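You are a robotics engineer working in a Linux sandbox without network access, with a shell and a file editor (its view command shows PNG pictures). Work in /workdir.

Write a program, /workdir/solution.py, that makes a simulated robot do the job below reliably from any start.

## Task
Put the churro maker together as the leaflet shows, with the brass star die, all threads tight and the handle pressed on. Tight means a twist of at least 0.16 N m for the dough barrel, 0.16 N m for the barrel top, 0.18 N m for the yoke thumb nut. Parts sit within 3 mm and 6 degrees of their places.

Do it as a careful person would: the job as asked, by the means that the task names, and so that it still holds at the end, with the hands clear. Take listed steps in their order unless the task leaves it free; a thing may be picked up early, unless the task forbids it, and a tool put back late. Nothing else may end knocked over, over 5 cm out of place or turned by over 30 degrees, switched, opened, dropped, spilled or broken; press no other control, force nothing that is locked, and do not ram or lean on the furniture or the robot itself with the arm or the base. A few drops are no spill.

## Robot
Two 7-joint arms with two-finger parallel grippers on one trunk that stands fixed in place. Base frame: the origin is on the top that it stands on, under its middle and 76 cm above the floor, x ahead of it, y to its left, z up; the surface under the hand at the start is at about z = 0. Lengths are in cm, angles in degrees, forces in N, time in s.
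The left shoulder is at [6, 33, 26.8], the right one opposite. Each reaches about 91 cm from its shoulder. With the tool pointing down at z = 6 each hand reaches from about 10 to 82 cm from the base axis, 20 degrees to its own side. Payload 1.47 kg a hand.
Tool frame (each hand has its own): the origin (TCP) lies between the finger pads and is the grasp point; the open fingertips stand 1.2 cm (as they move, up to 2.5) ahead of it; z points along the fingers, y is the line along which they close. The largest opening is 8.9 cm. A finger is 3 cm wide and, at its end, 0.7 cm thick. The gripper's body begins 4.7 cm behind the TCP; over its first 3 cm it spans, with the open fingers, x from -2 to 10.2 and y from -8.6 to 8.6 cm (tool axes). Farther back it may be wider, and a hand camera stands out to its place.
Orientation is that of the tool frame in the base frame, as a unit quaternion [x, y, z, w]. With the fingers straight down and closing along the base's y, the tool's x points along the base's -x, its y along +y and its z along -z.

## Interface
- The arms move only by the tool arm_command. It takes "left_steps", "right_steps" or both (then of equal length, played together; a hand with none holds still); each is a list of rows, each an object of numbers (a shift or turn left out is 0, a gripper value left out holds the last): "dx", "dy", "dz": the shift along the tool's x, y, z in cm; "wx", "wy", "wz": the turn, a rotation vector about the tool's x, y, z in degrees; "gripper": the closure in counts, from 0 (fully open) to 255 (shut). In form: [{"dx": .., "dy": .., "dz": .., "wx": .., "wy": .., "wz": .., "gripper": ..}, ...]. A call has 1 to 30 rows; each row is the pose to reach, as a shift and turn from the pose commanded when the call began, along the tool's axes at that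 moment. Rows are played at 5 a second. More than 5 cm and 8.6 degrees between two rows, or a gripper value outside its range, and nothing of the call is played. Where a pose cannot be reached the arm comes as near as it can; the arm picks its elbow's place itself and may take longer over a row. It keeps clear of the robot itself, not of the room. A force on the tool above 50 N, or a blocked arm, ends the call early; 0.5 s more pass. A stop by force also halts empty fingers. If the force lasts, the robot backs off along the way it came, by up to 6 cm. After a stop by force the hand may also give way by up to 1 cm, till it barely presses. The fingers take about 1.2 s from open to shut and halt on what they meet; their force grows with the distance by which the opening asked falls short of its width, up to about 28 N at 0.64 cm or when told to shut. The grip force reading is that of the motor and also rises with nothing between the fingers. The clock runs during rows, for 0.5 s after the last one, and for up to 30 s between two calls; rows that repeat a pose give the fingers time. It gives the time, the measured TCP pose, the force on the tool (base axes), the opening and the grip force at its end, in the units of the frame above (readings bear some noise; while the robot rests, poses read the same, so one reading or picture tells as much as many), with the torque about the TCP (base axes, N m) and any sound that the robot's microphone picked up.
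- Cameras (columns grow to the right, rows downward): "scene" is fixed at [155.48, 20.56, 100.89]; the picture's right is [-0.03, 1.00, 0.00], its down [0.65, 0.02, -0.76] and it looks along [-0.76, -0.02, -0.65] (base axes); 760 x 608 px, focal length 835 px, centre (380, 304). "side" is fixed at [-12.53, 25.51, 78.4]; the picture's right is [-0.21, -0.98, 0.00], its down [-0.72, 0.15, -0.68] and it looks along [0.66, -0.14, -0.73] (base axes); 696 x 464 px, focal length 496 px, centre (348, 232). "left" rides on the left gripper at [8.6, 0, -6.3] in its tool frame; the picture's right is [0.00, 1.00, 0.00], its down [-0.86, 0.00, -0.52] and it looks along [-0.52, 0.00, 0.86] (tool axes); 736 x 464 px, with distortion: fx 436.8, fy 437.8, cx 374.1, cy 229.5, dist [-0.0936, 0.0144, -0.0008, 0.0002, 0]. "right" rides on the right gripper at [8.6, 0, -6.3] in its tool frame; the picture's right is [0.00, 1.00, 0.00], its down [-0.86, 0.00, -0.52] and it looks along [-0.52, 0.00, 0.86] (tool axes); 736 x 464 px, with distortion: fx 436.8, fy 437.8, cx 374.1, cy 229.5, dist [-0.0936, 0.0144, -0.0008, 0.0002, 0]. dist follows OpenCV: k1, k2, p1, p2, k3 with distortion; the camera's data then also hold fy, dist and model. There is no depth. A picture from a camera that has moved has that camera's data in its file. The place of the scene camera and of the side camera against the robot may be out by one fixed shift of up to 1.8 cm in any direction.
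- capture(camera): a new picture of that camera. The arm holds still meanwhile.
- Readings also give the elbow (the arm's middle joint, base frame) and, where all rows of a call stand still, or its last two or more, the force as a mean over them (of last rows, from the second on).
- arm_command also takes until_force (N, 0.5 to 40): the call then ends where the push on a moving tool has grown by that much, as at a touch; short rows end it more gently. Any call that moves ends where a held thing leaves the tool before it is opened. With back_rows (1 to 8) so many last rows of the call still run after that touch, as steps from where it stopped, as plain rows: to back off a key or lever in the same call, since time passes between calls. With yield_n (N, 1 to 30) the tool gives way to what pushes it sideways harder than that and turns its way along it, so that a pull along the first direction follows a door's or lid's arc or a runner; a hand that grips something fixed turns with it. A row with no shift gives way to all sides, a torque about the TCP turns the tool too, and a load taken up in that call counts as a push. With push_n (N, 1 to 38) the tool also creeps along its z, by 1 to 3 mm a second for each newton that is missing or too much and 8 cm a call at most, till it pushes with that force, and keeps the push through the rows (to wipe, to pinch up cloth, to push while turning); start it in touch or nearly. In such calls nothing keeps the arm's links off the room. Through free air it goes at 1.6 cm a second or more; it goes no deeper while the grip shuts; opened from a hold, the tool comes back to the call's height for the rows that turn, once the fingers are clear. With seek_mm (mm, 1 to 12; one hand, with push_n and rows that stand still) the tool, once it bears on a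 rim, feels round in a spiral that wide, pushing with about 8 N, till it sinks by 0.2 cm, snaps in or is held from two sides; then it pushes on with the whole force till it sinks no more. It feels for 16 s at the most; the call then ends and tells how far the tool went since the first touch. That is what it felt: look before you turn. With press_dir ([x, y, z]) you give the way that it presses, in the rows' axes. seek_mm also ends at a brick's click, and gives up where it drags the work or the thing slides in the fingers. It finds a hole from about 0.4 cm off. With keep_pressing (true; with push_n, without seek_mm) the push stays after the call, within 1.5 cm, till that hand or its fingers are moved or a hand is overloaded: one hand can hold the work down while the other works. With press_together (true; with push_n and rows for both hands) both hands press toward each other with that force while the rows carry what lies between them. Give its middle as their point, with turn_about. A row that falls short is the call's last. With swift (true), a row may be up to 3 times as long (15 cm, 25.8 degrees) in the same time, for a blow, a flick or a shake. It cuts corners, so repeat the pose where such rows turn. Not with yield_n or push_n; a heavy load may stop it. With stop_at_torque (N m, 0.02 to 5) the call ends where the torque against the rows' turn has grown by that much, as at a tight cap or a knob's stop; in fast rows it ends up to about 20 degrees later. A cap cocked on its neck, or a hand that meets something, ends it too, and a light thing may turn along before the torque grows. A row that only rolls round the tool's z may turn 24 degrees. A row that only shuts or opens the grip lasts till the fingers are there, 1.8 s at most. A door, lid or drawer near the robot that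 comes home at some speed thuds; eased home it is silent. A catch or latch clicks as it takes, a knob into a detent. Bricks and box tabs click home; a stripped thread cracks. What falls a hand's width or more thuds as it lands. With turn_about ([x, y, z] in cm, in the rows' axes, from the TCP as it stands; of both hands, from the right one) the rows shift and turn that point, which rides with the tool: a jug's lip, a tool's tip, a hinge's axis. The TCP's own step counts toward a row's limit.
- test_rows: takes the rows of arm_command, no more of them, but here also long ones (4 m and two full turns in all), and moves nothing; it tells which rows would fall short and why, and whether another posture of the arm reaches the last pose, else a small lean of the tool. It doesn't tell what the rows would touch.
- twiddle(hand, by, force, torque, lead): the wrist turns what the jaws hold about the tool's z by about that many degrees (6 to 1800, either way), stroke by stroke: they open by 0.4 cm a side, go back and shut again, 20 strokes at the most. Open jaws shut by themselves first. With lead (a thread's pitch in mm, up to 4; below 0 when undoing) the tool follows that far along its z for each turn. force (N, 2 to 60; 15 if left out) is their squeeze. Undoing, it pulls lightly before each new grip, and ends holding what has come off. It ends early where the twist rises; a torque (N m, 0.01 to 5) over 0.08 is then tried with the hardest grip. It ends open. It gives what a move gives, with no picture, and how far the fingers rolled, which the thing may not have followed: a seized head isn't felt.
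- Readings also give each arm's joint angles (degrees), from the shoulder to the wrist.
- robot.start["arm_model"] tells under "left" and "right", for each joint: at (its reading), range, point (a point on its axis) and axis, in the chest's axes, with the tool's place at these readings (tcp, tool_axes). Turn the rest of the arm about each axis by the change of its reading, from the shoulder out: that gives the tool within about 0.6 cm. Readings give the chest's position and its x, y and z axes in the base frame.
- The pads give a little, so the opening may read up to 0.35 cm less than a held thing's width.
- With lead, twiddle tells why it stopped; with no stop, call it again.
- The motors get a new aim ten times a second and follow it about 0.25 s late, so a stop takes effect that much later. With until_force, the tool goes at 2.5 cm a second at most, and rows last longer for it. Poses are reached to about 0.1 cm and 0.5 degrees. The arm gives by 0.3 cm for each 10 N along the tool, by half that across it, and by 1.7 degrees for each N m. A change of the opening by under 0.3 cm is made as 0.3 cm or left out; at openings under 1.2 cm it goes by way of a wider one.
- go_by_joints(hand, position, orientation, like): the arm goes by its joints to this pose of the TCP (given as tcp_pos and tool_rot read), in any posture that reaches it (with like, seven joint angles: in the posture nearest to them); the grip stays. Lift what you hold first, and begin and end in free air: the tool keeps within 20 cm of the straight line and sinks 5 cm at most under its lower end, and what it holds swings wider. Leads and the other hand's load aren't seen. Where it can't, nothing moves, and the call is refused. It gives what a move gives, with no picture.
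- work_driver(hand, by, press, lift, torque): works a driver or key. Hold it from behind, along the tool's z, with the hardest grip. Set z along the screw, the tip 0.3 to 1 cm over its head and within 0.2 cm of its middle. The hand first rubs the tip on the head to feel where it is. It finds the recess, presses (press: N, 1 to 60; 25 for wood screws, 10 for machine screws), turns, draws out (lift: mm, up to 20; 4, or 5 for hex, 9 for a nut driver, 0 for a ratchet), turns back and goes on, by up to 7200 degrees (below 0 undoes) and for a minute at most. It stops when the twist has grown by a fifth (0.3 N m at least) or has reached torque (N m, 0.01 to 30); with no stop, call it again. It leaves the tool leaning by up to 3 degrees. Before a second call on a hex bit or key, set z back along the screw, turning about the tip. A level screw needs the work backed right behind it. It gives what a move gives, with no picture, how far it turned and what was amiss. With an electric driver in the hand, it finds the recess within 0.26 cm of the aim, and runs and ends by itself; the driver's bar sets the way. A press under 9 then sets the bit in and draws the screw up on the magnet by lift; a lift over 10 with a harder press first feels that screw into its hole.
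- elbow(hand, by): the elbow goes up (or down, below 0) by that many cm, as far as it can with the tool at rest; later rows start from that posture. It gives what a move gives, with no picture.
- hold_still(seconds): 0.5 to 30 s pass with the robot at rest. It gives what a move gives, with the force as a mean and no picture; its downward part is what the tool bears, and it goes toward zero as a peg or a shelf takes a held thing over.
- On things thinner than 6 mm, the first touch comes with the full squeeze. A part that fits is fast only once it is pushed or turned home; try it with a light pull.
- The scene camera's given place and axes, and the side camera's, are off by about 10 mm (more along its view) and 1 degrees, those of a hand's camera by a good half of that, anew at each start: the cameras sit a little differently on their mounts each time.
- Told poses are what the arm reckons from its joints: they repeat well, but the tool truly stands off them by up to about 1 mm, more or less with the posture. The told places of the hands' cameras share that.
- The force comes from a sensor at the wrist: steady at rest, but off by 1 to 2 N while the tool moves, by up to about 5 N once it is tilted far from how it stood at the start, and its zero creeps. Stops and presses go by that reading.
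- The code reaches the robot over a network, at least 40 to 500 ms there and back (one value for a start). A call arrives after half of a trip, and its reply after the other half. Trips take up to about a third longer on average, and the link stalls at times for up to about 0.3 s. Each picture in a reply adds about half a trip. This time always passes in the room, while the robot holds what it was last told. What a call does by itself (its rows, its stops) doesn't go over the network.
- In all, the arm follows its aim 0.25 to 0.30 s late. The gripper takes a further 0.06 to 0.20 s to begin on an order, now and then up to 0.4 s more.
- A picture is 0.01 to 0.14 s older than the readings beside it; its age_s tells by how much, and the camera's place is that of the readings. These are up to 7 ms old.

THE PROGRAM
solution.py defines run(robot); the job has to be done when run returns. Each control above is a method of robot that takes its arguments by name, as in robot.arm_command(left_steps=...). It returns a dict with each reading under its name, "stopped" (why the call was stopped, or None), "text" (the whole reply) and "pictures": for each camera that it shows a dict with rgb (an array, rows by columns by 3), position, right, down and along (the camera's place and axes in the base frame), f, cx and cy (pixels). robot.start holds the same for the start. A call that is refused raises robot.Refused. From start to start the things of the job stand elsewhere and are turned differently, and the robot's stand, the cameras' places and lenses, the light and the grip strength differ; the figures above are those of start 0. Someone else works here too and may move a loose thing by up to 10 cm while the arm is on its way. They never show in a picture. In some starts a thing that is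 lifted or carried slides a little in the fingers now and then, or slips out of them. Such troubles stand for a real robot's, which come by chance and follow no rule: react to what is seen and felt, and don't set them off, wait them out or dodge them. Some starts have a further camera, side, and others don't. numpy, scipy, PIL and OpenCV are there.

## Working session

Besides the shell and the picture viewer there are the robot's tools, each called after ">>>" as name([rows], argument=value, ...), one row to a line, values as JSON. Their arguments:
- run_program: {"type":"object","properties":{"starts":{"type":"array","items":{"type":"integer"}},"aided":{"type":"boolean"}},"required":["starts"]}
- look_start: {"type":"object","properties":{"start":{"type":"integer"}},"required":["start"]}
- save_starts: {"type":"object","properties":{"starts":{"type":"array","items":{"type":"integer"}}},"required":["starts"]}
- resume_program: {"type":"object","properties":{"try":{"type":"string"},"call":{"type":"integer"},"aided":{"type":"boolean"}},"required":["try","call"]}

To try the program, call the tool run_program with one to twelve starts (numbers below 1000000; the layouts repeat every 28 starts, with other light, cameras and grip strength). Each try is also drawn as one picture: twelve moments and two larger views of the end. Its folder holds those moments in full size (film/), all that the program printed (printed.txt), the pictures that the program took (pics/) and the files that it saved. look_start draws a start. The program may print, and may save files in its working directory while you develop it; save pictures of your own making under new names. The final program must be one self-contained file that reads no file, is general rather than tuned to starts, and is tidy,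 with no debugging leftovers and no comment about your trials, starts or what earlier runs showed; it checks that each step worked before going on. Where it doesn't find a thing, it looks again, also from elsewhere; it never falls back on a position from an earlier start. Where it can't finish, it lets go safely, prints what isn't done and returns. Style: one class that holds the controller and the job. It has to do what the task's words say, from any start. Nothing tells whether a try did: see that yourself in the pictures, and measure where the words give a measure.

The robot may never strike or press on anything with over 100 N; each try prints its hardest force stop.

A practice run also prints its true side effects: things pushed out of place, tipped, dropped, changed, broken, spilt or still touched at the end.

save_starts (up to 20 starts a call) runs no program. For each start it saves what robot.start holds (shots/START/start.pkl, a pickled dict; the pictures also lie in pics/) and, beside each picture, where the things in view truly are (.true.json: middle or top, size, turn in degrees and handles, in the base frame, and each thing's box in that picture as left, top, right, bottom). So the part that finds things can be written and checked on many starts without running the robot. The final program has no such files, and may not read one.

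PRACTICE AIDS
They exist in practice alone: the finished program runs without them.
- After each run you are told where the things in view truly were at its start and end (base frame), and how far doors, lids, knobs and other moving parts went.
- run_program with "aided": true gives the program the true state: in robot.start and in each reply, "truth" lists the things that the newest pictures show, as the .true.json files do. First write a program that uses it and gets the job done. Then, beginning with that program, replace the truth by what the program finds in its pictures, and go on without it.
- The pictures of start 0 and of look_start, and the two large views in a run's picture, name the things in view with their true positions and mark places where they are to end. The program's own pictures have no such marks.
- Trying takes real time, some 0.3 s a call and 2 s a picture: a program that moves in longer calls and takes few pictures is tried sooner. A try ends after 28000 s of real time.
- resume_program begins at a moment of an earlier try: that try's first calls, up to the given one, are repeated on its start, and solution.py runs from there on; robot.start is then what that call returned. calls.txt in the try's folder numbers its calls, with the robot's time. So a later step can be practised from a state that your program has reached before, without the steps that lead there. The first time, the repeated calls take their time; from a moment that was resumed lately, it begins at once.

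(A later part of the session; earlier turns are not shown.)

View /workdir/runs/036_start448/film.png

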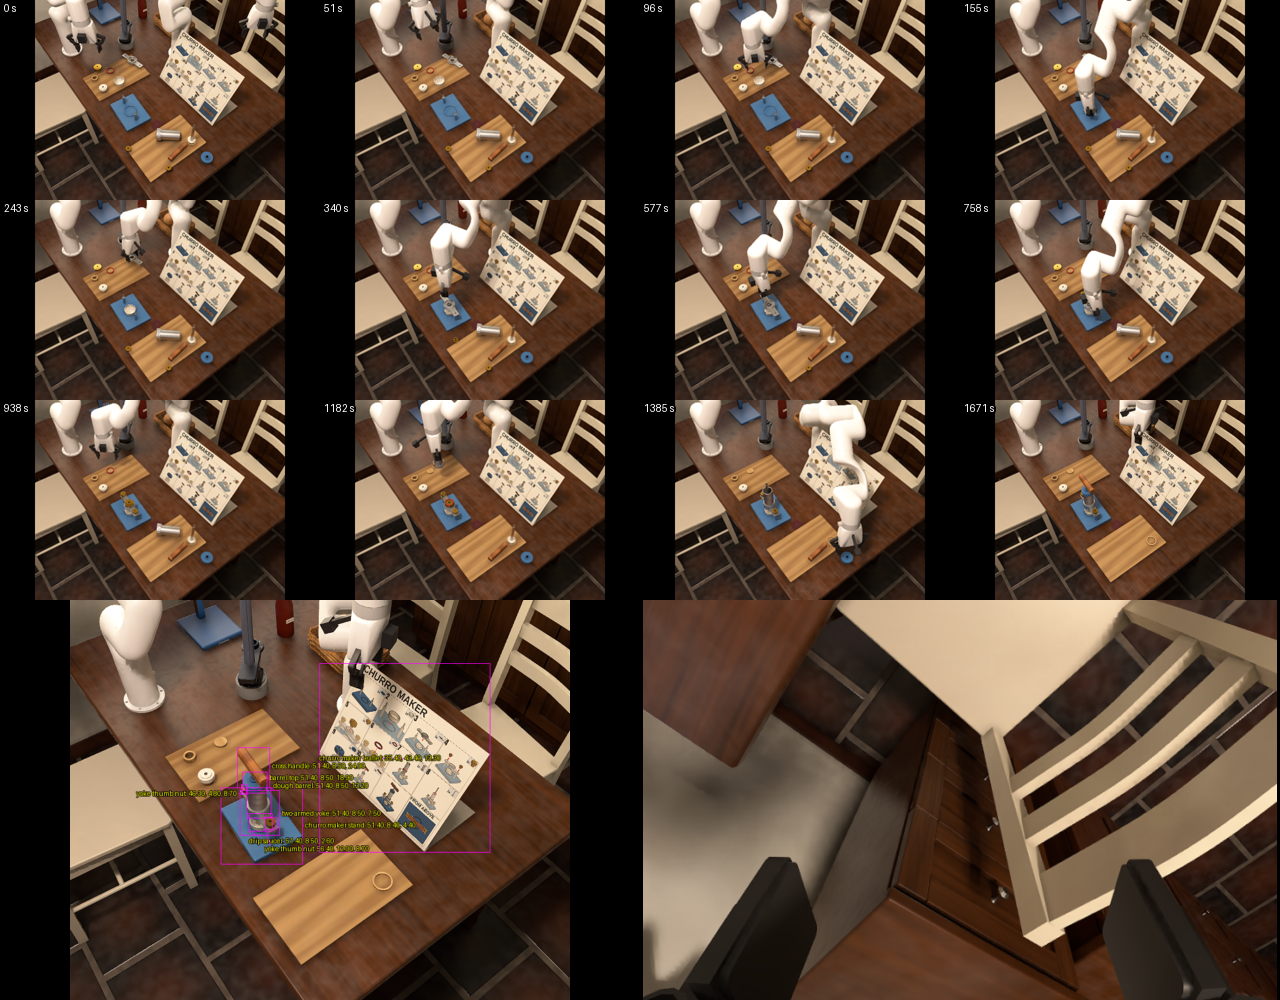

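View /workdir/runs/036_start451/film.png

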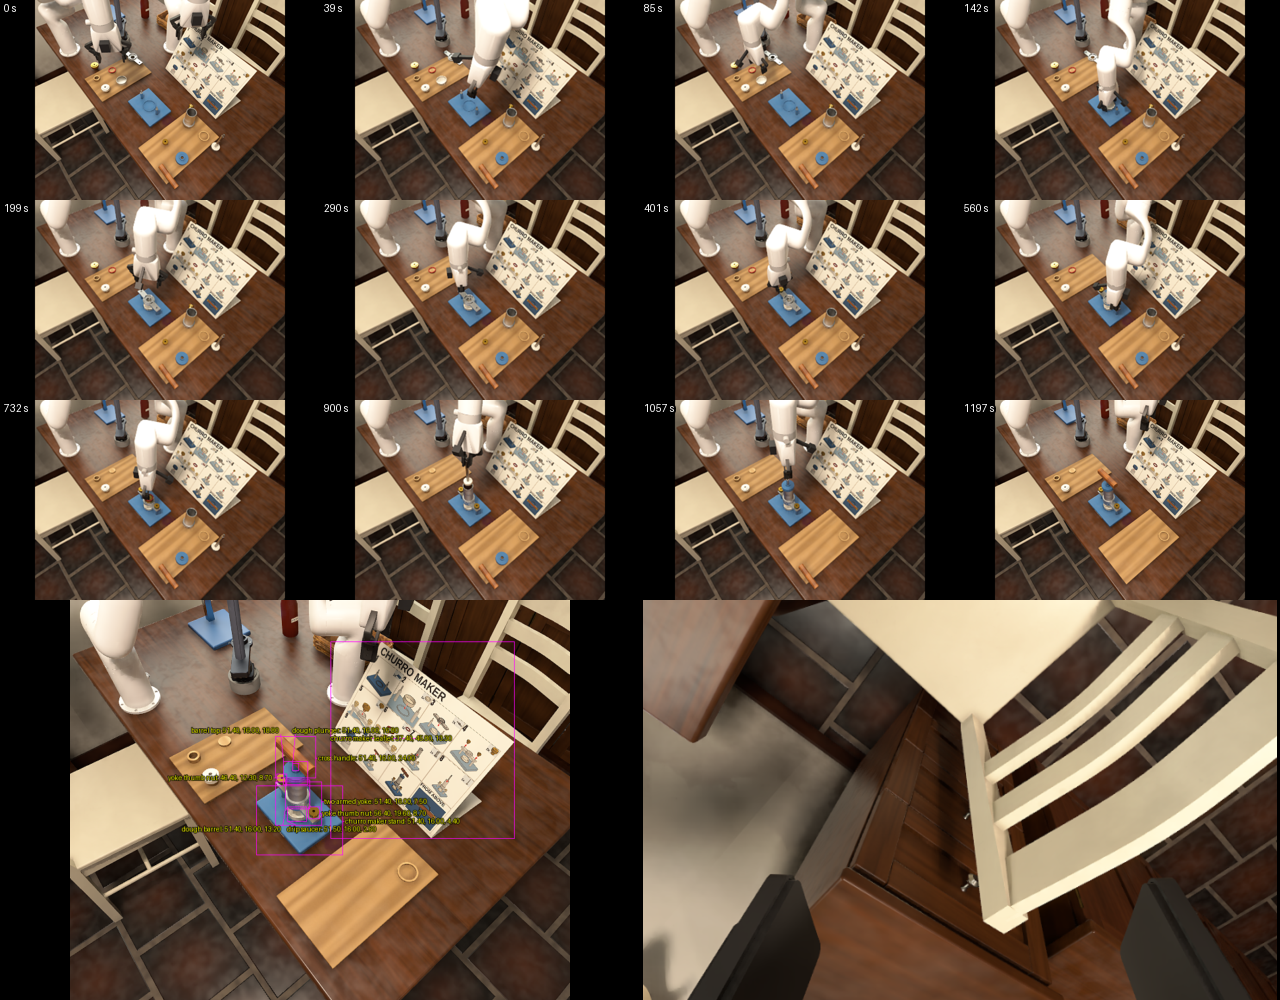

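```bash
cd /workdir; cp solution.py dev/solution_036.py; ls runs/036_start448; head -5 runs/036_start448/calls.txt; grep -c . runs/036_start448/calls.txt; grep -i -h -E "thud|crack" runs/036_start*/calls.txt | head
```

```text
calls.txt
film
film.png
pics
printed.txt
solution.py
1 0.9 s arm_command
2 2.1 s arm_command
3 5.2 s go_by_joints
4 7.8 s go_by_joints
5 8.1 s capture
803
```

>>> run_program(starts=[460,461,462,463,464,465,466,467,468,469,470,471])

```text
start 460: the program ran to its end; ended at 1492 s after 785 calls; force stops 0; side effects: none; picture: runs/037_start460/film.png
truly, at the start (base frame, cm): churro maker stand middle [46.1, -11.9, 4.4], turned 66.0 degrees; drip saucer middle [44.5, -30.8, 1.7], turned 77.0 degrees; two-armed yoke middle [35.1, -33.8, 1.8], turned 77.0 degrees; star die middle [37.0, -48.4, 1.6], turned -24.0 degrees; die gasket middle [42.3, -40.6, 1.9], turned 77.0 degrees; dough plunger middle [59.5, 27.8, 7.3], turned -128.0 degrees; yoke thumb nut middle [39.1, 20.5, 2.0], turned 129.0 degrees; yoke thumb nut middle [66.5, 9.8, 2.0], turned 162.0 degrees; dough barrel middle [43.2, 13.1, 6.4], turned 77.0 degrees; barrel top middle [57.2, 17.2, 2.0], turned 167.0 degrees; cross handle middle [51.1, 31.7, 1.6], turned -111.0 degrees; churro maker leaflet middle [20.1, 5.5, 13.3], turned 78.0 degrees; churro barrel board middle [54.0, 15.2, 0.7], turned 77.0 degrees; churro die board middle [42.4, -35.5, 1.2], turned 77.0 degrees; plain die middle [54.3, -33.0, 2.6], turned 77.0 degrees
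truly, at the end (base frame, cm): churro maker stand middle [46.0, -11.9, 4.4], turned 66.0 degrees; drip saucer middle [46.0, -11.9, 2.6], turned 83.0 degrees; two-armed yoke middle [46.0, -12.0, 7.5], turned 66.0 degrees; star die middle [46.0, -11.9, 7.7], turned 118.0 degrees; die gasket middle [46.0, -12.0, 9.2], turned -103.0 degrees; dough plunger middle [45.9, -12.0, 16.8], turned -179.0 degrees; yoke thumb nut middle [48.5, -6.2, 8.7], turned 96.0 degrees; yoke thumb nut middle [43.5, -17.6, 8.7], turned -177.0 degrees; dough barrel middle [46.0, -12.0, 13.2], turned 142.0 degrees; barrel top middle [46.0, -12.0, 18.9], turned -147.0 degrees; cross handle middle [45.9, -12.0, 24.0], turned 66.0 degrees; capper bell middle [4.4, -81.1, 26.5], slid to -0.0 (shut 0.0, open 2.0); capper lever middle [3.7, -84.1, 50.7], turned to -80.0 degrees (shut -80.0, open 20.0); crown capper middle [4.0, -82.6, 18.5], turned 167.0 degrees; churro maker leaflet middle [20.1, 5.5, 13.3], turned 78.0 degrees
truly, parts that move: capper bell slides from 0 (shut) to 20 (open) mm: -0 at the start, -0 to -0 on the way, -0 at the end; capper lever turns from -80 (shut) to 20 (open) degrees: -80 at the start, -80 to -80 on the way, -80 at the end
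The drip saucer is in place.
The yoke is in place.
Trying again: the thumb nut slipped out of the fingers.
Trying again: the thumb nut slipped out of the fingers.
The thumb nut is in place.
The thumb nut is in place.
The star die is in place.
Trying again: the gasket slipped out of the fingers.
The gasket is in place.
The barrel is in place.
The plunger is in place.
The barrel top is in place.
The handle is in place.

start 461: the program ran to its end; ended at 1072 s after 592 calls; force stops 0; side effects: none; picture: runs/037_start461/film.png
truly, at the start (base frame, cm): churro maker stand middle [41.5, 32.1, 4.4], turned 18.0 degrees; drip saucer middle [33.3, 13.9, 1.7], turned 54.0 degrees; two-armed yoke middle [16.4, 15.6, 1.8], turned 2.0 degrees; star die middle [29.5, -3.1, 1.6], turned -86.0 degrees; die gasket middle [27.4, 5.9, 1.9], turned 54.0 degrees; dough plunger middle [54.1, 63.4, 8.2], turned 54.0 degrees; yoke thumb nut middle [62.6, 44.5, 2.0], turned 97.0 degrees; yoke thumb nut middle [72.0, 54.7, 2.0], turned 3.0 degrees; dough barrel middle [49.3, 55.1, 6.4], turned 54.0 degrees; barrel top middle [69.6, 41.9, 2.0], turned 147.0 degrees; cross handle middle [66.0, 62.7, 1.8], turned -67.0 degrees; plain die middle [41.3, 8.0, 2.6], turned 54.0 degrees; churro maker leaflet middle [23.0, 59.3, 13.3], turned 58.0 degrees; churro die board middle [29.5, 10.5, 1.2], turned 54.0 degrees; churro barrel board middle [60.1, 52.9, 0.7], turned 54.0 degrees
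truly, at the end (base frame, cm): churro maker stand middle [41.5, 32.1, 4.4], turned 18.0 degrees; drip saucer middle [41.6, 32.1, 2.6], turned -48.0 degrees; two-armed yoke middle [41.5, 32.1, 7.5], turned 17.0 degrees; star die middle [41.5, 32.0, 7.7], turned 87.0 degrees; die gasket middle [41.5, 32.0, 9.2], turned 88.0 degrees; dough plunger middle [41.5, 32.1, 16.8], turned 41.0 degrees; yoke thumb nut middle [35.6, 30.2, 8.7], turned -146.0 degrees; yoke thumb nut middle [47.4, 34.0, 8.7], turned -103.0 degrees; dough barrel middle [41.5, 32.1, 13.2], turned 52.0 degrees; barrel top middle [41.5, 32.0, 18.8], turned 113.0 degrees; cross handle middle [41.5, 32.1, 24.0], turned -162.0 degrees; churro maker leaflet middle [23.0, 59.3, 13.3], turned 58.0 degrees; plain die middle [41.3, 8.0, 2.6], turned 54.0 degrees
The drip saucer is in place.
The yoke is in place.
The thumb nut is in place.
The thumb nut is in place.
The star die is in place.
The gasket is in place.
The barrel is in place.
The plunger is in place.
The barrel top is in place.
The handle is in place.

start 462: the program ran to its end; ended at 1183 s after 637 calls; force stops 0; side effects: none; picture: runs/037_start462/film.png
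truly, at the start (base frame, cm): churro maker stand middle [46.9, 23.8, 4.4], turned 58.0 degrees; drip saucer middle [35.1, 7.1, 1.7], turned 48.0 degrees; two-armed yoke middle [17.7, 8.2, 1.8], turned 28.0 degrees; star die middle [24.7, -6.5, 1.6], turned -173.0 degrees; die gasket middle [28.4, -0.4, 1.9], turned 48.0 degrees; dough plunger middle [68.4, 42.0, 8.2], turned 106.0 degrees; yoke thumb nut middle [67.2, 34.3, 2.0], turned -69.0 degrees; yoke thumb nut middle [80.3, 35.6, 2.0], turned 19.0 degrees; dough barrel middle [56.6, 45.0, 3.6], turned 25.0 degrees; barrel top middle [78.6, 52.9, 1.1], turned 9.0 degrees; cross handle middle [66.7, 59.0, 1.7], turned -2.0 degrees; plain die middle [42.5, 0.4, 2.6], turned 48.0 degrees; churro maker leaflet middle [29.6, 53.0, 13.3], turned 47.0 degrees; churro die board middle [31.0, 4.0, 1.2], turned 48.0 degrees; churro barrel board middle [65.6, 42.8, 0.7], turned 48.0 degrees
truly, at the end (base frame, cm): churro maker stand middle [46.9, 23.8, 4.4], turned 58.0 degrees; drip saucer middle [46.9, 23.8, 2.6], turned 105.0 degrees; two-armed yoke middle [46.9, 23.8, 7.5], turned 58.0 degrees; star die middle [46.9, 23.8, 7.7], turned -85.0 degrees; die gasket middle [47.0, 23.7, 9.2], turned 80.0 degrees; dough plunger middle [46.9, 23.9, 16.8], turned 72.0 degrees; yoke thumb nut middle [43.6, 18.6, 8.7], turned -34.0 degrees; yoke thumb nut middle [50.2, 29.1, 8.7], turned 14.0 degrees; dough barrel middle [46.9, 23.8, 13.2], turned 146.0 degrees; barrel top middle [46.9, 23.8, 18.8], turned -17.0 degrees; cross handle middle [46.9, 23.9, 24.0], turned 56.0 degrees; churro maker leaflet middle [29.6, 53.0, 13.3], turned 47.0 degrees
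The drip saucer is in place.
The yoke is in place.
The thumb nut is in place.
The thumb nut is in place.
The star die is in place.
The gasket is in place.
The barrel is in place.
The plunger is in place.
Trying again: the fingers met something on the way to the barrel top.
The barrel top is in place.
The handle is in place.

start 463: the program ran to its end; ended at 1218 s after 611 calls; force stops 0; side effects: none; picture: runs/037_start463/film.png
truly, at the start (base frame, cm): churro maker stand middle [46.5, 28.1, 4.4], turned 60.0 degrees; drip saucer middle [34.7, 9.9, 1.7], turned 49.0 degrees; two-armed yoke middle [19.2, 18.3, 1.8], turned 78.0 degrees; star die middle [26.1, -7.1, 1.6], turned 58.0 degrees; die gasket middle [28.2, 2.3, 1.9], turned 49.0 degrees; dough plunger middle [64.9, 63.8, 7.3], turned 20.0 degrees; yoke thumb nut middle [64.9, 33.2, 2.0], turned 169.0 degrees; yoke thumb nut middle [79.3, 41.1, 2.0], turned -111.0 degrees; dough barrel middle [55.8, 51.7, 3.8], turned 48.0 degrees; barrel top middle [62.5, 46.1, 2.0], turned 170.0 degrees; cross handle middle [71.1, 47.8, 2.0], turned 139.0 degrees; churro maker leaflet middle [27.0, 57.5, 13.3], turned 49.0 degrees; plain die middle [42.3, 3.4, 2.6], turned 49.0 degrees; churro die board middle [30.7, 6.7, 1.2], turned 49.0 degrees; churro barrel board middle [64.5, 46.2, 0.7], turned 49.0 degrees
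truly, at the end (base frame, cm): churro maker stand middle [46.4, 28.2, 4.4], turned 59.0 degrees; drip saucer middle [46.5, 28.2, 2.6], turned 93.0 degrees; two-armed yoke middle [46.5, 28.2, 7.5], turned 59.0 degrees; star die middle [46.6, 28.2, 7.7], turned 40.0 degrees; die gasket middle [46.6, 28.2, 9.2], turned 88.0 degrees; dough plunger middle [46.5, 28.1, 16.8], turned 82.0 degrees; yoke thumb nut middle [43.3, 22.8, 8.7], turned 175.0 degrees; yoke thumb nut middle [49.6, 33.5, 8.7], turned -120.0 degrees; dough barrel middle [46.5, 28.2, 13.2], turned 57.0 degrees; barrel top middle [46.5, 28.2, 18.9], turned -47.0 degrees; cross handle middle [46.5, 28.1, 24.0], turned 62.0 degrees; churro maker leaflet middle [27.0, 57.5, 13.3], turned 49.0 degrees
The drip saucer is in place.
The yoke is in place.
The thumb nut is in place.
The thumb nut is in place.
The star die is in place.
The gasket is in place.
The barrel is in place.
The plunger is in place.
The barrel top is in place.
The handle is in place.

start 464: the program ran to its end; ended at 2225 s after 1031 calls; force stops 0; side effects: none; picture: runs/037_start464/film.png
truly, at the start (base frame, cm): churro maker stand middle [54.9, 0.3, 4.4], turned 58.0 degrees; drip saucer middle [36.9, -12.1, 1.7], turned 48.0 degrees; two-armed yoke middle [24.3, -25.7, 0.9], turned -43.0 degrees; star die middle [35.5, -23.5, 2.5], turned 38.0 degrees; die gasket middle [30.1, -19.5, 1.9], turned 48.0 degrees; dough plunger middle [86.5, 32.7, 1.1], turned -10.0 degrees; yoke thumb nut middle [81.6, 12.1, 1.1], turned -129.0 degrees; yoke thumb nut middle [71.4, 41.7, 1.1], turned -1.0 degrees; dough barrel middle [57.1, 28.9, 3.6], turned 31.0 degrees; barrel top middle [74.0, 12.6, 2.0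], turned 40.0 degrees; cross handle middle [67.9, 18.6, 2.0], turned -109.0 degrees; churro maker leaflet middle [31.4, 33.4, 13.3], turned 45.0 degrees; plain die middle [44.3, -18.8, 2.6], turned 48.0 degrees; churro barrel board middle [67.8, 23.3, 0.7], turned 48.0 degrees; churro die board middle [32.8, -15.1, 1.2], turned 48.0 degrees
truly, at the end (base frame, cm): churro maker stand middle [54.8, 0.4, 4.4], turned 58.0 degrees; drip saucer middle [54.8, 0.3, 2.6], turned 90.0 degrees; two-armed yoke middle [54.8, 0.4, 7.5], turned 57.0 degrees; star die middle [54.8, 0.5, 7.7], turned 41.0 degrees; die gasket middle [54.8, 0.4, 9.2], turned 89.0 degrees; dough plunger middle [54.9, 0.5, 16.8], turned 130.0 degrees; yoke thumb nut middle [51.5, -4.9, 8.7], turned 14.0 degrees; yoke thumb nut middle [58.1, 5.6, 8.7], turned -168.0 degrees; dough barrel middle [54.8, 0.4, 13.2], turned -94.0 degrees; barrel top middle [54.8, 0.4, 18.8], turned -172.0 degrees; cross handle middle [54.9, 0.5, 24.0], turned -123.0 degrees; churro maker leaflet middle [31.4, 33.1, 13.3], turned 46.0 degrees
The drip saucer is in place.
The yoke is in place.
Trying again: the thumb nut slipped out of the fingers.
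The thumb nut is in place.
The thumb nut is in place.
Trying again: the star die slipped out of the fingers.
The star die is in place.
Trying again: the gasket slipped out of the fingers.
The gasket is in place.
Trying again: the barrel slipped out of the fingers.
The barrel is in place.
Trying again: the plunger slipped out of the fingers.
The plunger is in place.
The barrel top is in place.
The handle is in place.

start 465: the program ran to its end; ended at 721 s after 371 calls; force stops 0; side effects: cp die on the floor; picture: runs/037_start465/film.png
truly, at the start (base frame, cm): churro maker stand middle [51.4, 12.1, 4.4], turned 35.0 degrees; drip saucer middle [34.4, 3.5, 1.7], turned 39.0 degrees; two-armed yoke middle [20.4, 5.7, 1.8], turned -130.0 degrees; star die middle [33.8, -13.7, 2.5], turned -142.0 degrees; die gasket middle [26.6, -2.7, 1.9], turned 39.0 degrees; dough plunger middle [65.4, 32.6, 8.2], turned 133.0 degrees; yoke thumb nut middle [73.7, 19.6, 2.0], turned 107.0 degrees; yoke thumb nut middle [75.1, 48.4, 1.2], turned 126.0 degrees; dough barrel middle [79.1, 34.8, 3.5], turned 42.0 degrees; barrel top middle [82.8, 26.6, 2.0], turned 59.0 degrees; cross handle middle [76.1, 41.4, 2.0], turned -156.0 degrees; plain die middle [40.7, -4.3, 2.6], turned 39.0 degrees; churro die board middle [29.9, 1.2, 1.2], turned 39.0 degrees; churro maker leaflet middle [35.4, 48.9, 13.3], turned 40.0 degrees
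truly, at the end (base frame, cm): churro maker stand middle [51.4, 12.1, 4.4], turned 35.0 degrees; drip saucer middle [51.4, 12.0, 2.6], turned -30.0 degrees; two-armed yoke middle [51.5, 12.1, 7.5], turned -145.0 degrees; star die middle [47.1, -25.5, -74.4], turned 147.0 degrees; die gasket middle [26.6, -2.7, 1.9], turned 39.0 degrees; dough plunger middle [65.4, 32.6, 8.2], turned 133.0 degrees; yoke thumb nut middle [46.3, 8.6, 8.7], turned 141.0 degrees; yoke thumb nut middle [56.5, 15.7, 8.7], turned 169.0 degrees; dough barrel middle [78.8, 35.2, 3.4], turned 106.0 degrees; barrel top middle [82.8, 26.6, 2.0], turned 59.0 degrees; cross handle middle [76.1, 41.4, 2.0], turned -156.0 degrees; churro maker leaflet middle [35.4, 48.9, 13.3], turned 40.0 degrees
The drip saucer is in place.
The yoke is in place.
The thumb nut is in place.
The thumb nut is in place.
Giving up: the star die isn't found. Not fitted: star die, gasket, barrel, plunger, barrel top, handle.

start 466: the program ran to its end; ended at 1050 s after 585 calls; force stops 0; side effects: none; picture: runs/037_start466/film.png
truly, at the start (base frame, cm): churro maker stand middle [49.6, 20.1, 4.4], turned 44.0 degrees; drip saucer middle [32.6, 7.4, 1.7], turned 46.0 degrees; two-armed yoke middle [16.9, 14.7, 1.8], turned 118.0 degrees; star die middle [37.1, -10.2, 2.5], turned 66.0 degrees; die gasket middle [25.7, 0.2, 1.9], turned 46.0 degrees; dough plunger middle [70.7, 56.1, 7.3], turned -114.0 degrees; yoke thumb nut middle [61.7, 31.3, 2.0], turned 32.0 degrees; yoke thumb nut middle [75.8, 36.1, 2.0], turned -30.0 degrees; dough barrel middle [80.2, 44.1, 3.1], turned 54.0 degrees; barrel top middle [54.3, 48.5, 2.0], turned -82.0 degrees; cross handle middle [67.0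, 48.6, 2.0], turned 126.0 degrees; churro maker leaflet middle [30.0, 52.0, 13.3], turned 46.0 degrees; plain die middle [39.9, 0.5, 2.6], turned 46.0 degrees; churro barrel board middle [64.5, 42.0, 0.7], turned 46.0 degrees; churro die board middle [28.5, 4.5, 1.2], turned 46.0 degrees
truly, at the end (base frame, cm): churro maker stand middle [49.6, 20.1, 4.4], turned 44.0 degrees; drip saucer middle [49.7, 20.1, 2.6], turned -30.0 degrees; two-armed yoke middle [49.6, 20.1, 7.5], turned -137.0 degrees; star die middle [49.6, 20.1, 7.7], turned 124.0 degrees; die gasket middle [49.6, 20.1, 9.2], turned 83.0 degrees; dough plunger middle [49.6, 20.1, 16.8], turned -146.0 degrees; yoke thumb nut middle [45.1, 15.9, 8.7], turned -85.0 degrees; yoke thumb nut middle [54.1, 24.4, 8.7], turned 7.0 degrees; dough barrel middle [49.6, 20.1, 13.2], turned 25.0 degrees; barrel top middle [49.6, 20.1, 18.8], turned -89.0 degrees; cross handle middle [49.6, 20.1, 24.0], turned 42.0 degrees; churro maker leaflet middle [30.0, 52.0, 13.3], turned 46.0 degrees
The drip saucer is in place.
The yoke is in place.
The thumb nut is in place.
The thumb nut is in place.
The star die is in place.
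The gasket is in place.
The barrel is in place.
The plunger is in place.
The barrel top is in place.
The handle is in place.

start 467: the program ran to its end; ended at 1893 s after 882 calls; force stops 1, the hardest at 79 N; side effects: none; picture: runs/037_start467/film.png
truly, at the start (base frame, cm): churro maker stand middle [46.3, -1.0, 4.4], turned 35.0 degrees; drip saucer middle [22.4, 4.2, 1.6], turned -98.0 degrees; two-armed yoke middle [21.7, -8.0, 1.8], turned 35.0 degrees; star die middle [28.4, -22.3, 2.5], turned 110.0 degrees; die gasket middle [22.5, -17.8, 1.9], turned 35.0 degrees; dough plunger middle [79.4, 23.2, 2.3], turned 80.0 degrees; yoke thumb nut middle [69.7, -0.3, 2.0], turned -36.0 degrees; yoke thumb nut middle [83.3, 9.5, 2.0], turned 166.0 degrees; barrel top middle [79.9, 20.4, 1.8], turned 4.0 degrees; cross handle middle [71.3, 13.1, 2.0], turned 46.0 degrees; plain die middle [36.4, -20.2, 2.6], turned 35.0 degrees; churro die board middle [26.0, -14.1, 1.2], turned 35.0 degrees
truly, at the end (base frame, cm): churro maker stand middle [46.3, -1.0, 4.4], turned 34.0 degrees; drip saucer middle [46.4, -1.0, 2.6], turned -85.0 degrees; two-armed yoke middle [46.3, -0.9, 7.5], turned 34.0 degrees; star die middle [46.2, -0.9, 7.7], turned 56.0 degrees; die gasket middle [46.3, -0.9, 9.3], turned 2.0 degrees; dough plunger middle [81.1, 28.5, 1.2], turned -94.0 degrees; yoke thumb nut middle [41.1, -4.5, 8.7], turned 23.0 degrees; yoke thumb nut middle [51.4, 2.5, 8.7], turned 63.0 degrees; barrel top middle [86.6, 21.6, 1.1], turned 12.0 degrees; cross handle middle [71.3, 16.8, 2.0], turned 81.0 degrees
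Trying again: the drip saucer has turned in the fingers.
The drip saucer is in place.
The yoke is in place.
Trying again: the fingers met something on the way to the thumb nut.
Trying again: the thumb nut isn't where it was.
Trying again: the fingers met something on the way to the thumb nut.
Trying again: the fingers met something on the way to the thumb nut.
Trying again: the fingers met something on the way to the thumb nut.
The thumb nut is in place.
The thumb nut is in place.
The star die is in place.
Trying again: the gasket has turned in the fingers.
Trying again: the fingers didn't get the gasket.
The gasket is in place.
Trying again: the barrel isn't where it was.
Trying again: the barrel can't be gripped where it seems to lie.
Trying again: the barrel can't be gripped where it seems to lie.
Giving up: the barrel isn't found. Not fitted: barrel, plunger, barrel top, handle.

start 468: the program ran to its end; ended at 1163 s after 593 calls; force stops 0; side effects: none; picture: runs/037_start468/film.png
truly, at the start (base frame, cm): churro maker stand middle [49.0, 25.9, 4.4], turned 54.0 degrees; drip saucer middle [35.9, 8.1, 1.7], turned 48.0 degrees; two-armed yoke middle [17.7, 12.1, 1.8], turned -152.0 degrees; star die middle [27.1, -8.6, 1.6], turned -172.0 degrees; die gasket middle [29.2, 0.7, 1.9], turned 48.0 degrees; dough plunger middle [71.5, 35.7, 8.2], turned -123.0 degrees; yoke thumb nut middle [73.5, 30.3, 2.0], turned 146.0 degrees; yoke thumb nut middle [68.2, 59.8, 1.1], turned 176.0 degrees; dough barrel middle [56.4, 47.0, 6.4], turned 48.0 degrees; barrel top middle [66.7, 41.1, 2.0], turned -38.0 degrees; cross handle middle [79.1, 49.2, 1.6], turned -15.0 degrees; plain die middle [43.3, 1.4, 2.6], turned 48.0 degrees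; churro maker leaflet middle [28.2, 54.4, 13.3], turned 42.0 degrees; churro die board middle [31.8, 5.1, 1.2], turned 48.0 degrees; churro barrel board middle [66.8, 43.6, 0.7], turned 48.0 degrees
truly, at the end (base frame, cm): churro maker stand middle [49.1, 25.9, 4.4], turned 54.0 degrees; drip saucer middle [49.1, 25.8, 2.6], turned 57.0 degrees; two-armed yoke middle [49.1, 26.0, 7.5], turned 54.0 degrees; star die middle [49.2, 26.0, 7.7], turned -169.0 degrees; die gasket middle [49.2, 26.0, 9.2], turned 73.0 degrees; dough plunger middle [49.1, 26.0, 16.8], turned 6.0 degrees; yoke thumb nut middle [45.4, 20.9, 8.7], turned 160.0 degrees; yoke thumb nut middle [52.7, 30.9, 8.7], turned 164.0 degrees; dough barrel middle [49.1, 26.0, 13.2], turned 111.0 degrees; barrel top middle [49.1, 26.0, 18.8], turned -23.0 degrees; cross handle middle [49.1, 26.0, 24.0], turned -125.0 degrees; churro maker leaflet middle [28.2, 54.4, 13.3], turned 42.0 degrees
The drip saucer is in place.
The yoke is in place.
The thumb nut is in place.
The thumb nut is in place.
The star die is in place.
The gasket is in place.
The barrel is in place.
The plunger is in place.
The barrel top is in place.
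The handle is in place.

start 469: the program ran to its end; ended at 1350 s after 677 calls; force stops 0; side effects: none; picture: runs/037_start469/film.png
truly, at the start (base frame, cm): churro maker stand middle [45.2, 32.5, 4.4], turned 64.0 degrees; drip saucer middle [34.5, 13.2, 1.7], turned 54.0 degrees; two-armed yoke middle [20.5, 0.7, 0.9], turned -35.0 degrees; star die middle [17.5, 19.5, 2.5], turned 19.0 degrees; die gasket middle [28.6, 5.2, 1.9], turned 54.0 degrees; dough plunger middle [59.8, 63.6, 8.2], turned 59.0 degrees; yoke thumb nut middle [72.8, 37.8, 1.1], turned 106.0 degrees; yoke thumb nut middle [78.6, 44.2, 1.2], turned 55.0 degrees; dough barrel middle [47.1, 56.8, 3.6], turned 175.0 degrees; barrel top middle [78.1, 55.5, 1.5], turned -165.0 degrees; cross handle middle [63.8, 52.6, 2.0], turned -98.0 degrees; churro maker leaflet middle [24.9, 57.1, 13.3], turned 57.0 degrees; plain die middle [42.6, 7.3, 2.6], turned 54.0 degrees; churro die board middle [30.8, 9.8, 1.2], turned 54.0 degrees
truly, at the end (base frame, cm): churro maker stand middle [45.1, 32.6, 4.4], turned 64.0 degrees; drip saucer middle [45.1, 32.5, 2.6], turned -138.0 degrees; two-armed yoke middle [45.2, 32.6, 7.5], turned 64.0 degrees; star die middle [45.2, 32.6, 7.7], turned 67.0 degrees; die gasket middle [45.2, 32.6, 9.2], turned 101.0 degrees; dough plunger middle [45.1, 32.6, 16.8], turned 152.0 degrees; yoke thumb nut middle [42.5, 27.0, 8.7], turned 116.0 degrees; yoke thumb nut middle [47.8, 38.1, 8.7], turned -102.0 degrees; dough barrel middle [45.2, 32.6, 13.2], turned 85.0 degrees; barrel top middle [45.2, 32.6, 18.8], turned -17.0 degrees; cross handle middle [45.1, 32.6, 24.0], turned -116.0 degrees; churro maker leaflet middle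 [24.9, 57.1, 13.3], turned 57.0 degrees
The drip saucer is in place.
The yoke is in place.
The thumb nut is in place.
The thumb nut is in place.
The star die is in place.
The gasket is in place.
The barrel is in place.
The plunger is in place.
The barrel top is in place.
The handle is in place.

start 470: the program ran to its end; ended at 1513 s after 725 calls; force stops 0; side effects: none; picture: runs/037_start470/film.png
truly, at the start (base frame, cm): churro maker stand middle [49.3, -9.6, 4.4], turned 95.0 degrees; drip saucer middle [44.8, -28.4, 1.7], turned 79.0 degrees; two-armed yoke middle [35.5, -31.7, 1.8], turned 79.0 degrees; star die middle [25.2, -27.4, 1.6], turned 62.0 degrees; die gasket middle [42.9, -38.2, 1.9], turned 79.0 degrees; dough plunger middle [54.8, 21.1, 8.2], turned -162.0 degrees; yoke thumb nut middle [39.8, 32.6, 1.1], turned 148.0 degrees; yoke thumb nut middle [59.5, 12.0, 2.0], turned 173.0 degrees; dough barrel middle [43.2, 16.4, 3.6], turned 4.0 degrees; barrel top middle [61.3, 27.6, 1.7], turned 72.0 degrees; cross handle middle [69.9, 13.5, 1.7], turned -91.0 degrees; churro die board middle [42.9, -33.1, 1.2], turned 79.0 degrees; plain die middle [54.6, -30.3, 2.6], turned 79.0 degrees; churro maker leaflet middle [18.2, 7.0, 13.3], turned 78.0 degrees
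truly, at the end (base frame, cm): churro maker stand middle [49.3, -9.6, 4.4], turned 95.0 degrees; drip saucer middle [49.4, -9.6, 2.6], turned 101.0 degrees; two-armed yoke middle [49.4, -9.6, 7.5], turned 95.0 degrees; star die middle [49.4, -9.6, 7.7], turned -31.0 degrees; die gasket middle [49.4, -9.7, 9.2], turned 109.0 degrees; dough plunger middle [49.3, -9.7, 16.8], turned 22.0 degrees; yoke thumb nut middle [48.8, -3.4, 8.7], turned 26.0 degrees; yoke thumb nut middle [49.8, -15.7, 8.7], turned 78.0 degrees; dough barrel middle [49.4, -9.6, 13.2], turned -57.0 degrees; barrel top middle [49.4, -9.6, 18.9], turned -157.0 degrees; cross handle middle [49.3, -9.7, 24.0], turned 94.0 degrees; capper bell middle [6.2, -79.9, 26.5], slid to -0.0 (shut 0.0, open 2.0); crown capper middle [5.9, -81.4, 18.5], turned 169.0 degrees; churro maker leaflet middle [18.2, 7.0, 13.3], turned 78.0 degrees; unsealed sauce bottle middle [-10.4, -60.4, 10.7], turned 169.0 degrees
truly, parts that move: capper bell slides from 0 (shut) to 20 (open) mm: -0 at the start, -0 to -0 on the way, -0 at the end
The drip saucer is in place.
The yoke is in place.
The thumb nut is in place.
The thumb nut is in place.
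The star die is in place.
The gasket is in place.
The barrel is in place.
The plunger is in place.
The barrel top is in place.
Trying again: there is no clear way.
Trying again: there is no clear way.
The handle is in place.

start 471: the program ran to its end; ended at 1332 s after 631 calls; force stops 0; side effects: none; picture: runs/037_start471/film.png
truly, at the start (base frame, cm): churro maker stand middle [49.7, 31.6, 4.4], turned 70.0 degrees; drip saucer middle [35.4, 18.9, 1.7], turned 53.0 degrees; two-armed yoke middle [20.1, 18.4, 1.8], turned -142.0 degrees; star die middle [40.2, 4.4, 2.5], turned -9.0 degrees; die gasket middle [29.4, 10.9, 1.9], turned 53.0 degrees; dough plunger middle [61.5, 76.1, 7.3], turned -121.0 degrees; yoke thumb nut middle [69.1, 44.5, 2.0], turned 77.0 degrees; yoke thumb nut middle [73.8, 47.7, 2.0], turned 95.0 degrees; dough barrel middle [52.5, 64.6, 3.8], turned 13.0 degrees; barrel top middle [65.4, 51.8, 2.0], turned 106.0 degrees; cross handle middle [79.3, 64.6, 1.1], turned 101.0 degrees; plain die middle [43.4, 12.9, 2.6], turned 53.0 degrees; churro die board middle [31.6, 15.5, 1.2], turned 53.0 degrees; churro maker leaflet middle [24.9, 64.7, 13.3], turned 46.0 degrees
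truly, at the end (base frame, cm): churro maker stand middle [49.6, 31.6, 4.4], turned 70.0 degrees; drip saucer middle [49.5, 31.6, 2.6], turned -13.0 degrees; two-armed yoke middle [49.6, 31.6, 7.5], turned -110.0 degrees; star die middle [49.6, 31.5, 7.7], turned -3.0 degrees; die gasket middle [49.6, 31.6, 9.2], turned 93.0 degrees; dough plunger middle [49.6, 31.6, 16.8], turned -174.0 degrees; yoke thumb nut middle [47.4, 25.8, 8.7], turned 91.0 degrees; yoke thumb nut middle [51.7, 37.4, 8.7], turned -73.0 degrees; dough barrel middle [49.6, 31.6, 13.2], turned 144.0 degrees; barrel top middle [49.6, 31.6, 18.8], turned -138.0 degrees; cross handle middle [49.6, 31.6, 24.0], turned -111.0 degrees; plain die middle [43.4, 12.9, 2.6], turned 53.0 degrees; churro die board middle [31.6, 15.5, 1.2], turned 53.0 degrees
The drip saucer is in place.
The yoke is in place.
The thumb nut is in place.
The thumb nut is in place.
The star die is in place.
The gasket is in place.
The barrel is in place.
The plunger is in place.
The barrel top is in place.
The handle is in place.
```

View /workdir/runs/037_start465/film.png

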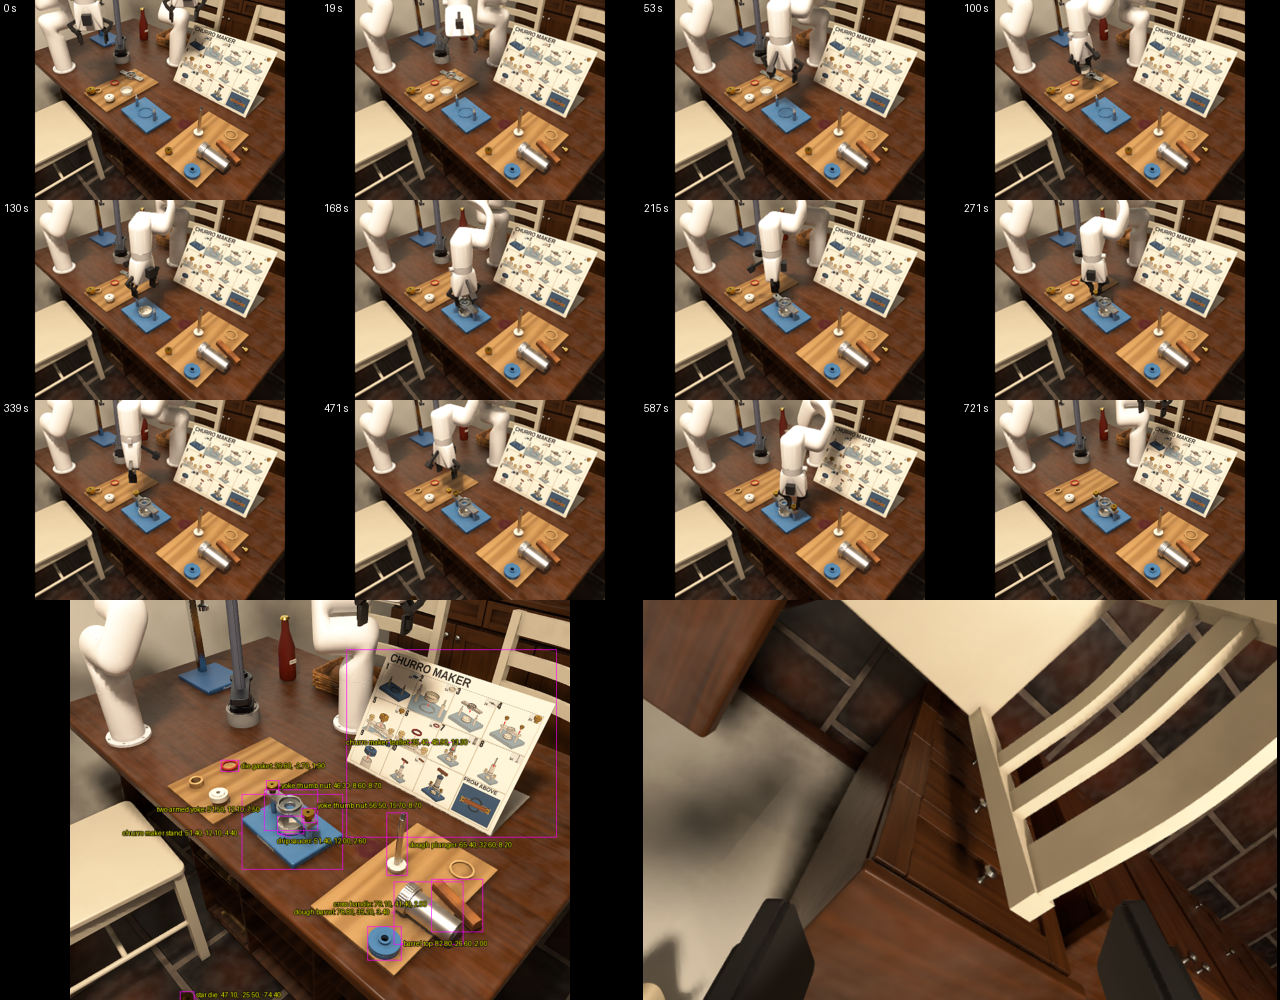

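View /workdir/runs/037_start467/film.png

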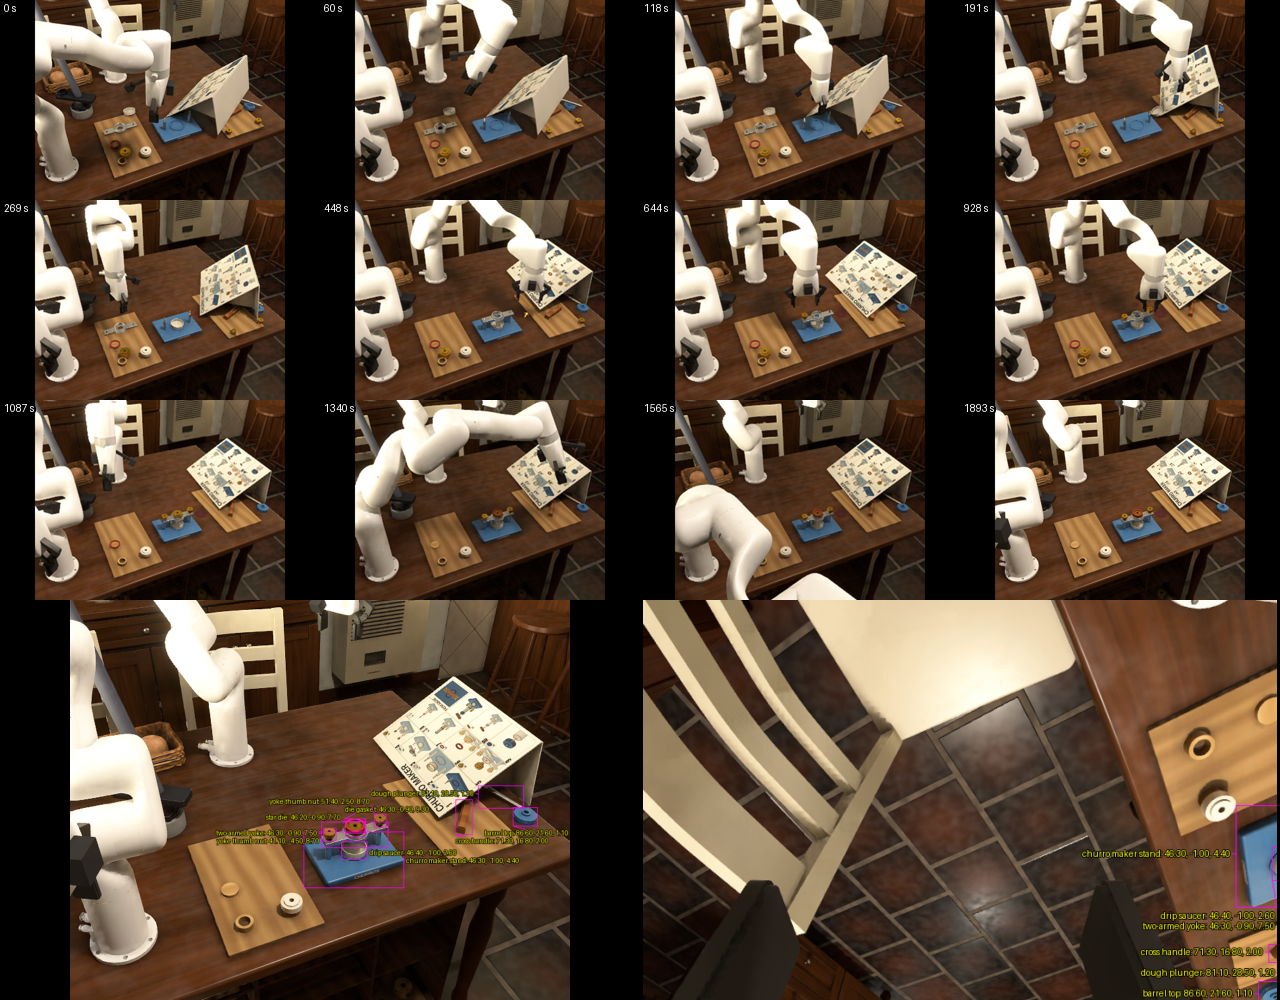

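```bash
cd /workdir; ls runs/037_start465/pics | head -150 | tr '\n' ' '; ls runs/037_start465/film; awk '{print $4}' runs/037_start465/calls.txt | sort | uniq -c
```

```text
000_left.json 000_left.png 000_right.json 000_right.png 000_scene.json 000_scene.png 000_side.json 000_side.png 006_scene.json 006_scene.png 007_side.json 007_side.png 009_left.json 009_left.png 012_left.json 012_left.png 014_left.json 014_left.png 017_left.json 017_left.png 019_left.json 019_left.png 021_left.json 021_left.png 024_left.json 024_left.png 026_left.json 026_left.png 028_left.json 028_left.png 031_left.json 031_left.png 033_left.json 033_left.png 035_left.json 035_left.png 038_left.json 038_left.png 040_left.json 040_left.png 043_left.json 043_left.png 045_left.json 045_left.png 048_left.json 048_left.png 050_left.json 050_left.png 053_left.json 053_left.png 056_left.json 056_left.png 059_left.json 059_left.png 061_left.json 061_left.png 064_left.json 064_left.png 074_left.json 074_left.png 078_left.json 078_left.png 081_left.json 081_left.png 090_left.json 090_left.png 092_left.json 092_left.png 095_left.json 095_left.png 098_left.json 098_left.png 101_left.json 101_left.png 103_left.json 103_left.png 105_left.json 105_left.png 114_left.json 114_left.png 116_left.json 116_left.png 118_left.json 118_left.png 126_left.json 126_left.png 129_left.json 129_left.png 131_left.json 131_left.png 135_left.json 135_left.png 137_left.json 137_left.png 139_left.json 139_left.png 142_left.json 142_left.png 150_left.json 150_left.png 152_left.json 152_left.png 154_left.json 154_left.png 162_left.json 162_left.png 164_left.json 164_left.png 166_left.json 166_left.png 168_left.json 168_left.png 218_left.json 218_left.png 220_left.json 220_left.png 223_left.json 223_left.png 227_left.json 227_left.png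 230_left.json 230_left.png 232_left.json 232_left.png 235_left.json 235_left.png 243_left.json 243_left.png 251_left.json 251_left.png 254_left.json 254_left.png 258_left.json 258_left.png 262_left.json 262_left.png 271_left.json 271_left.png 278_left.json 278_left.png 281_left.json 281_left.png 283_left.json 283_left.png 285_left.json 285_left.png 292_left.json 292_left.png 295_left.json 295_left.png 00_0s.png
01_19s.png
02_53s.png
03_100s.png
04_130s.png
05_168s.png
06_215s.png
07_271s.png
08_339s.png
09_471s.png
10_587s.png
11_721s.png
    148 arm_command
    103 capture
    120 go_by_joints
```

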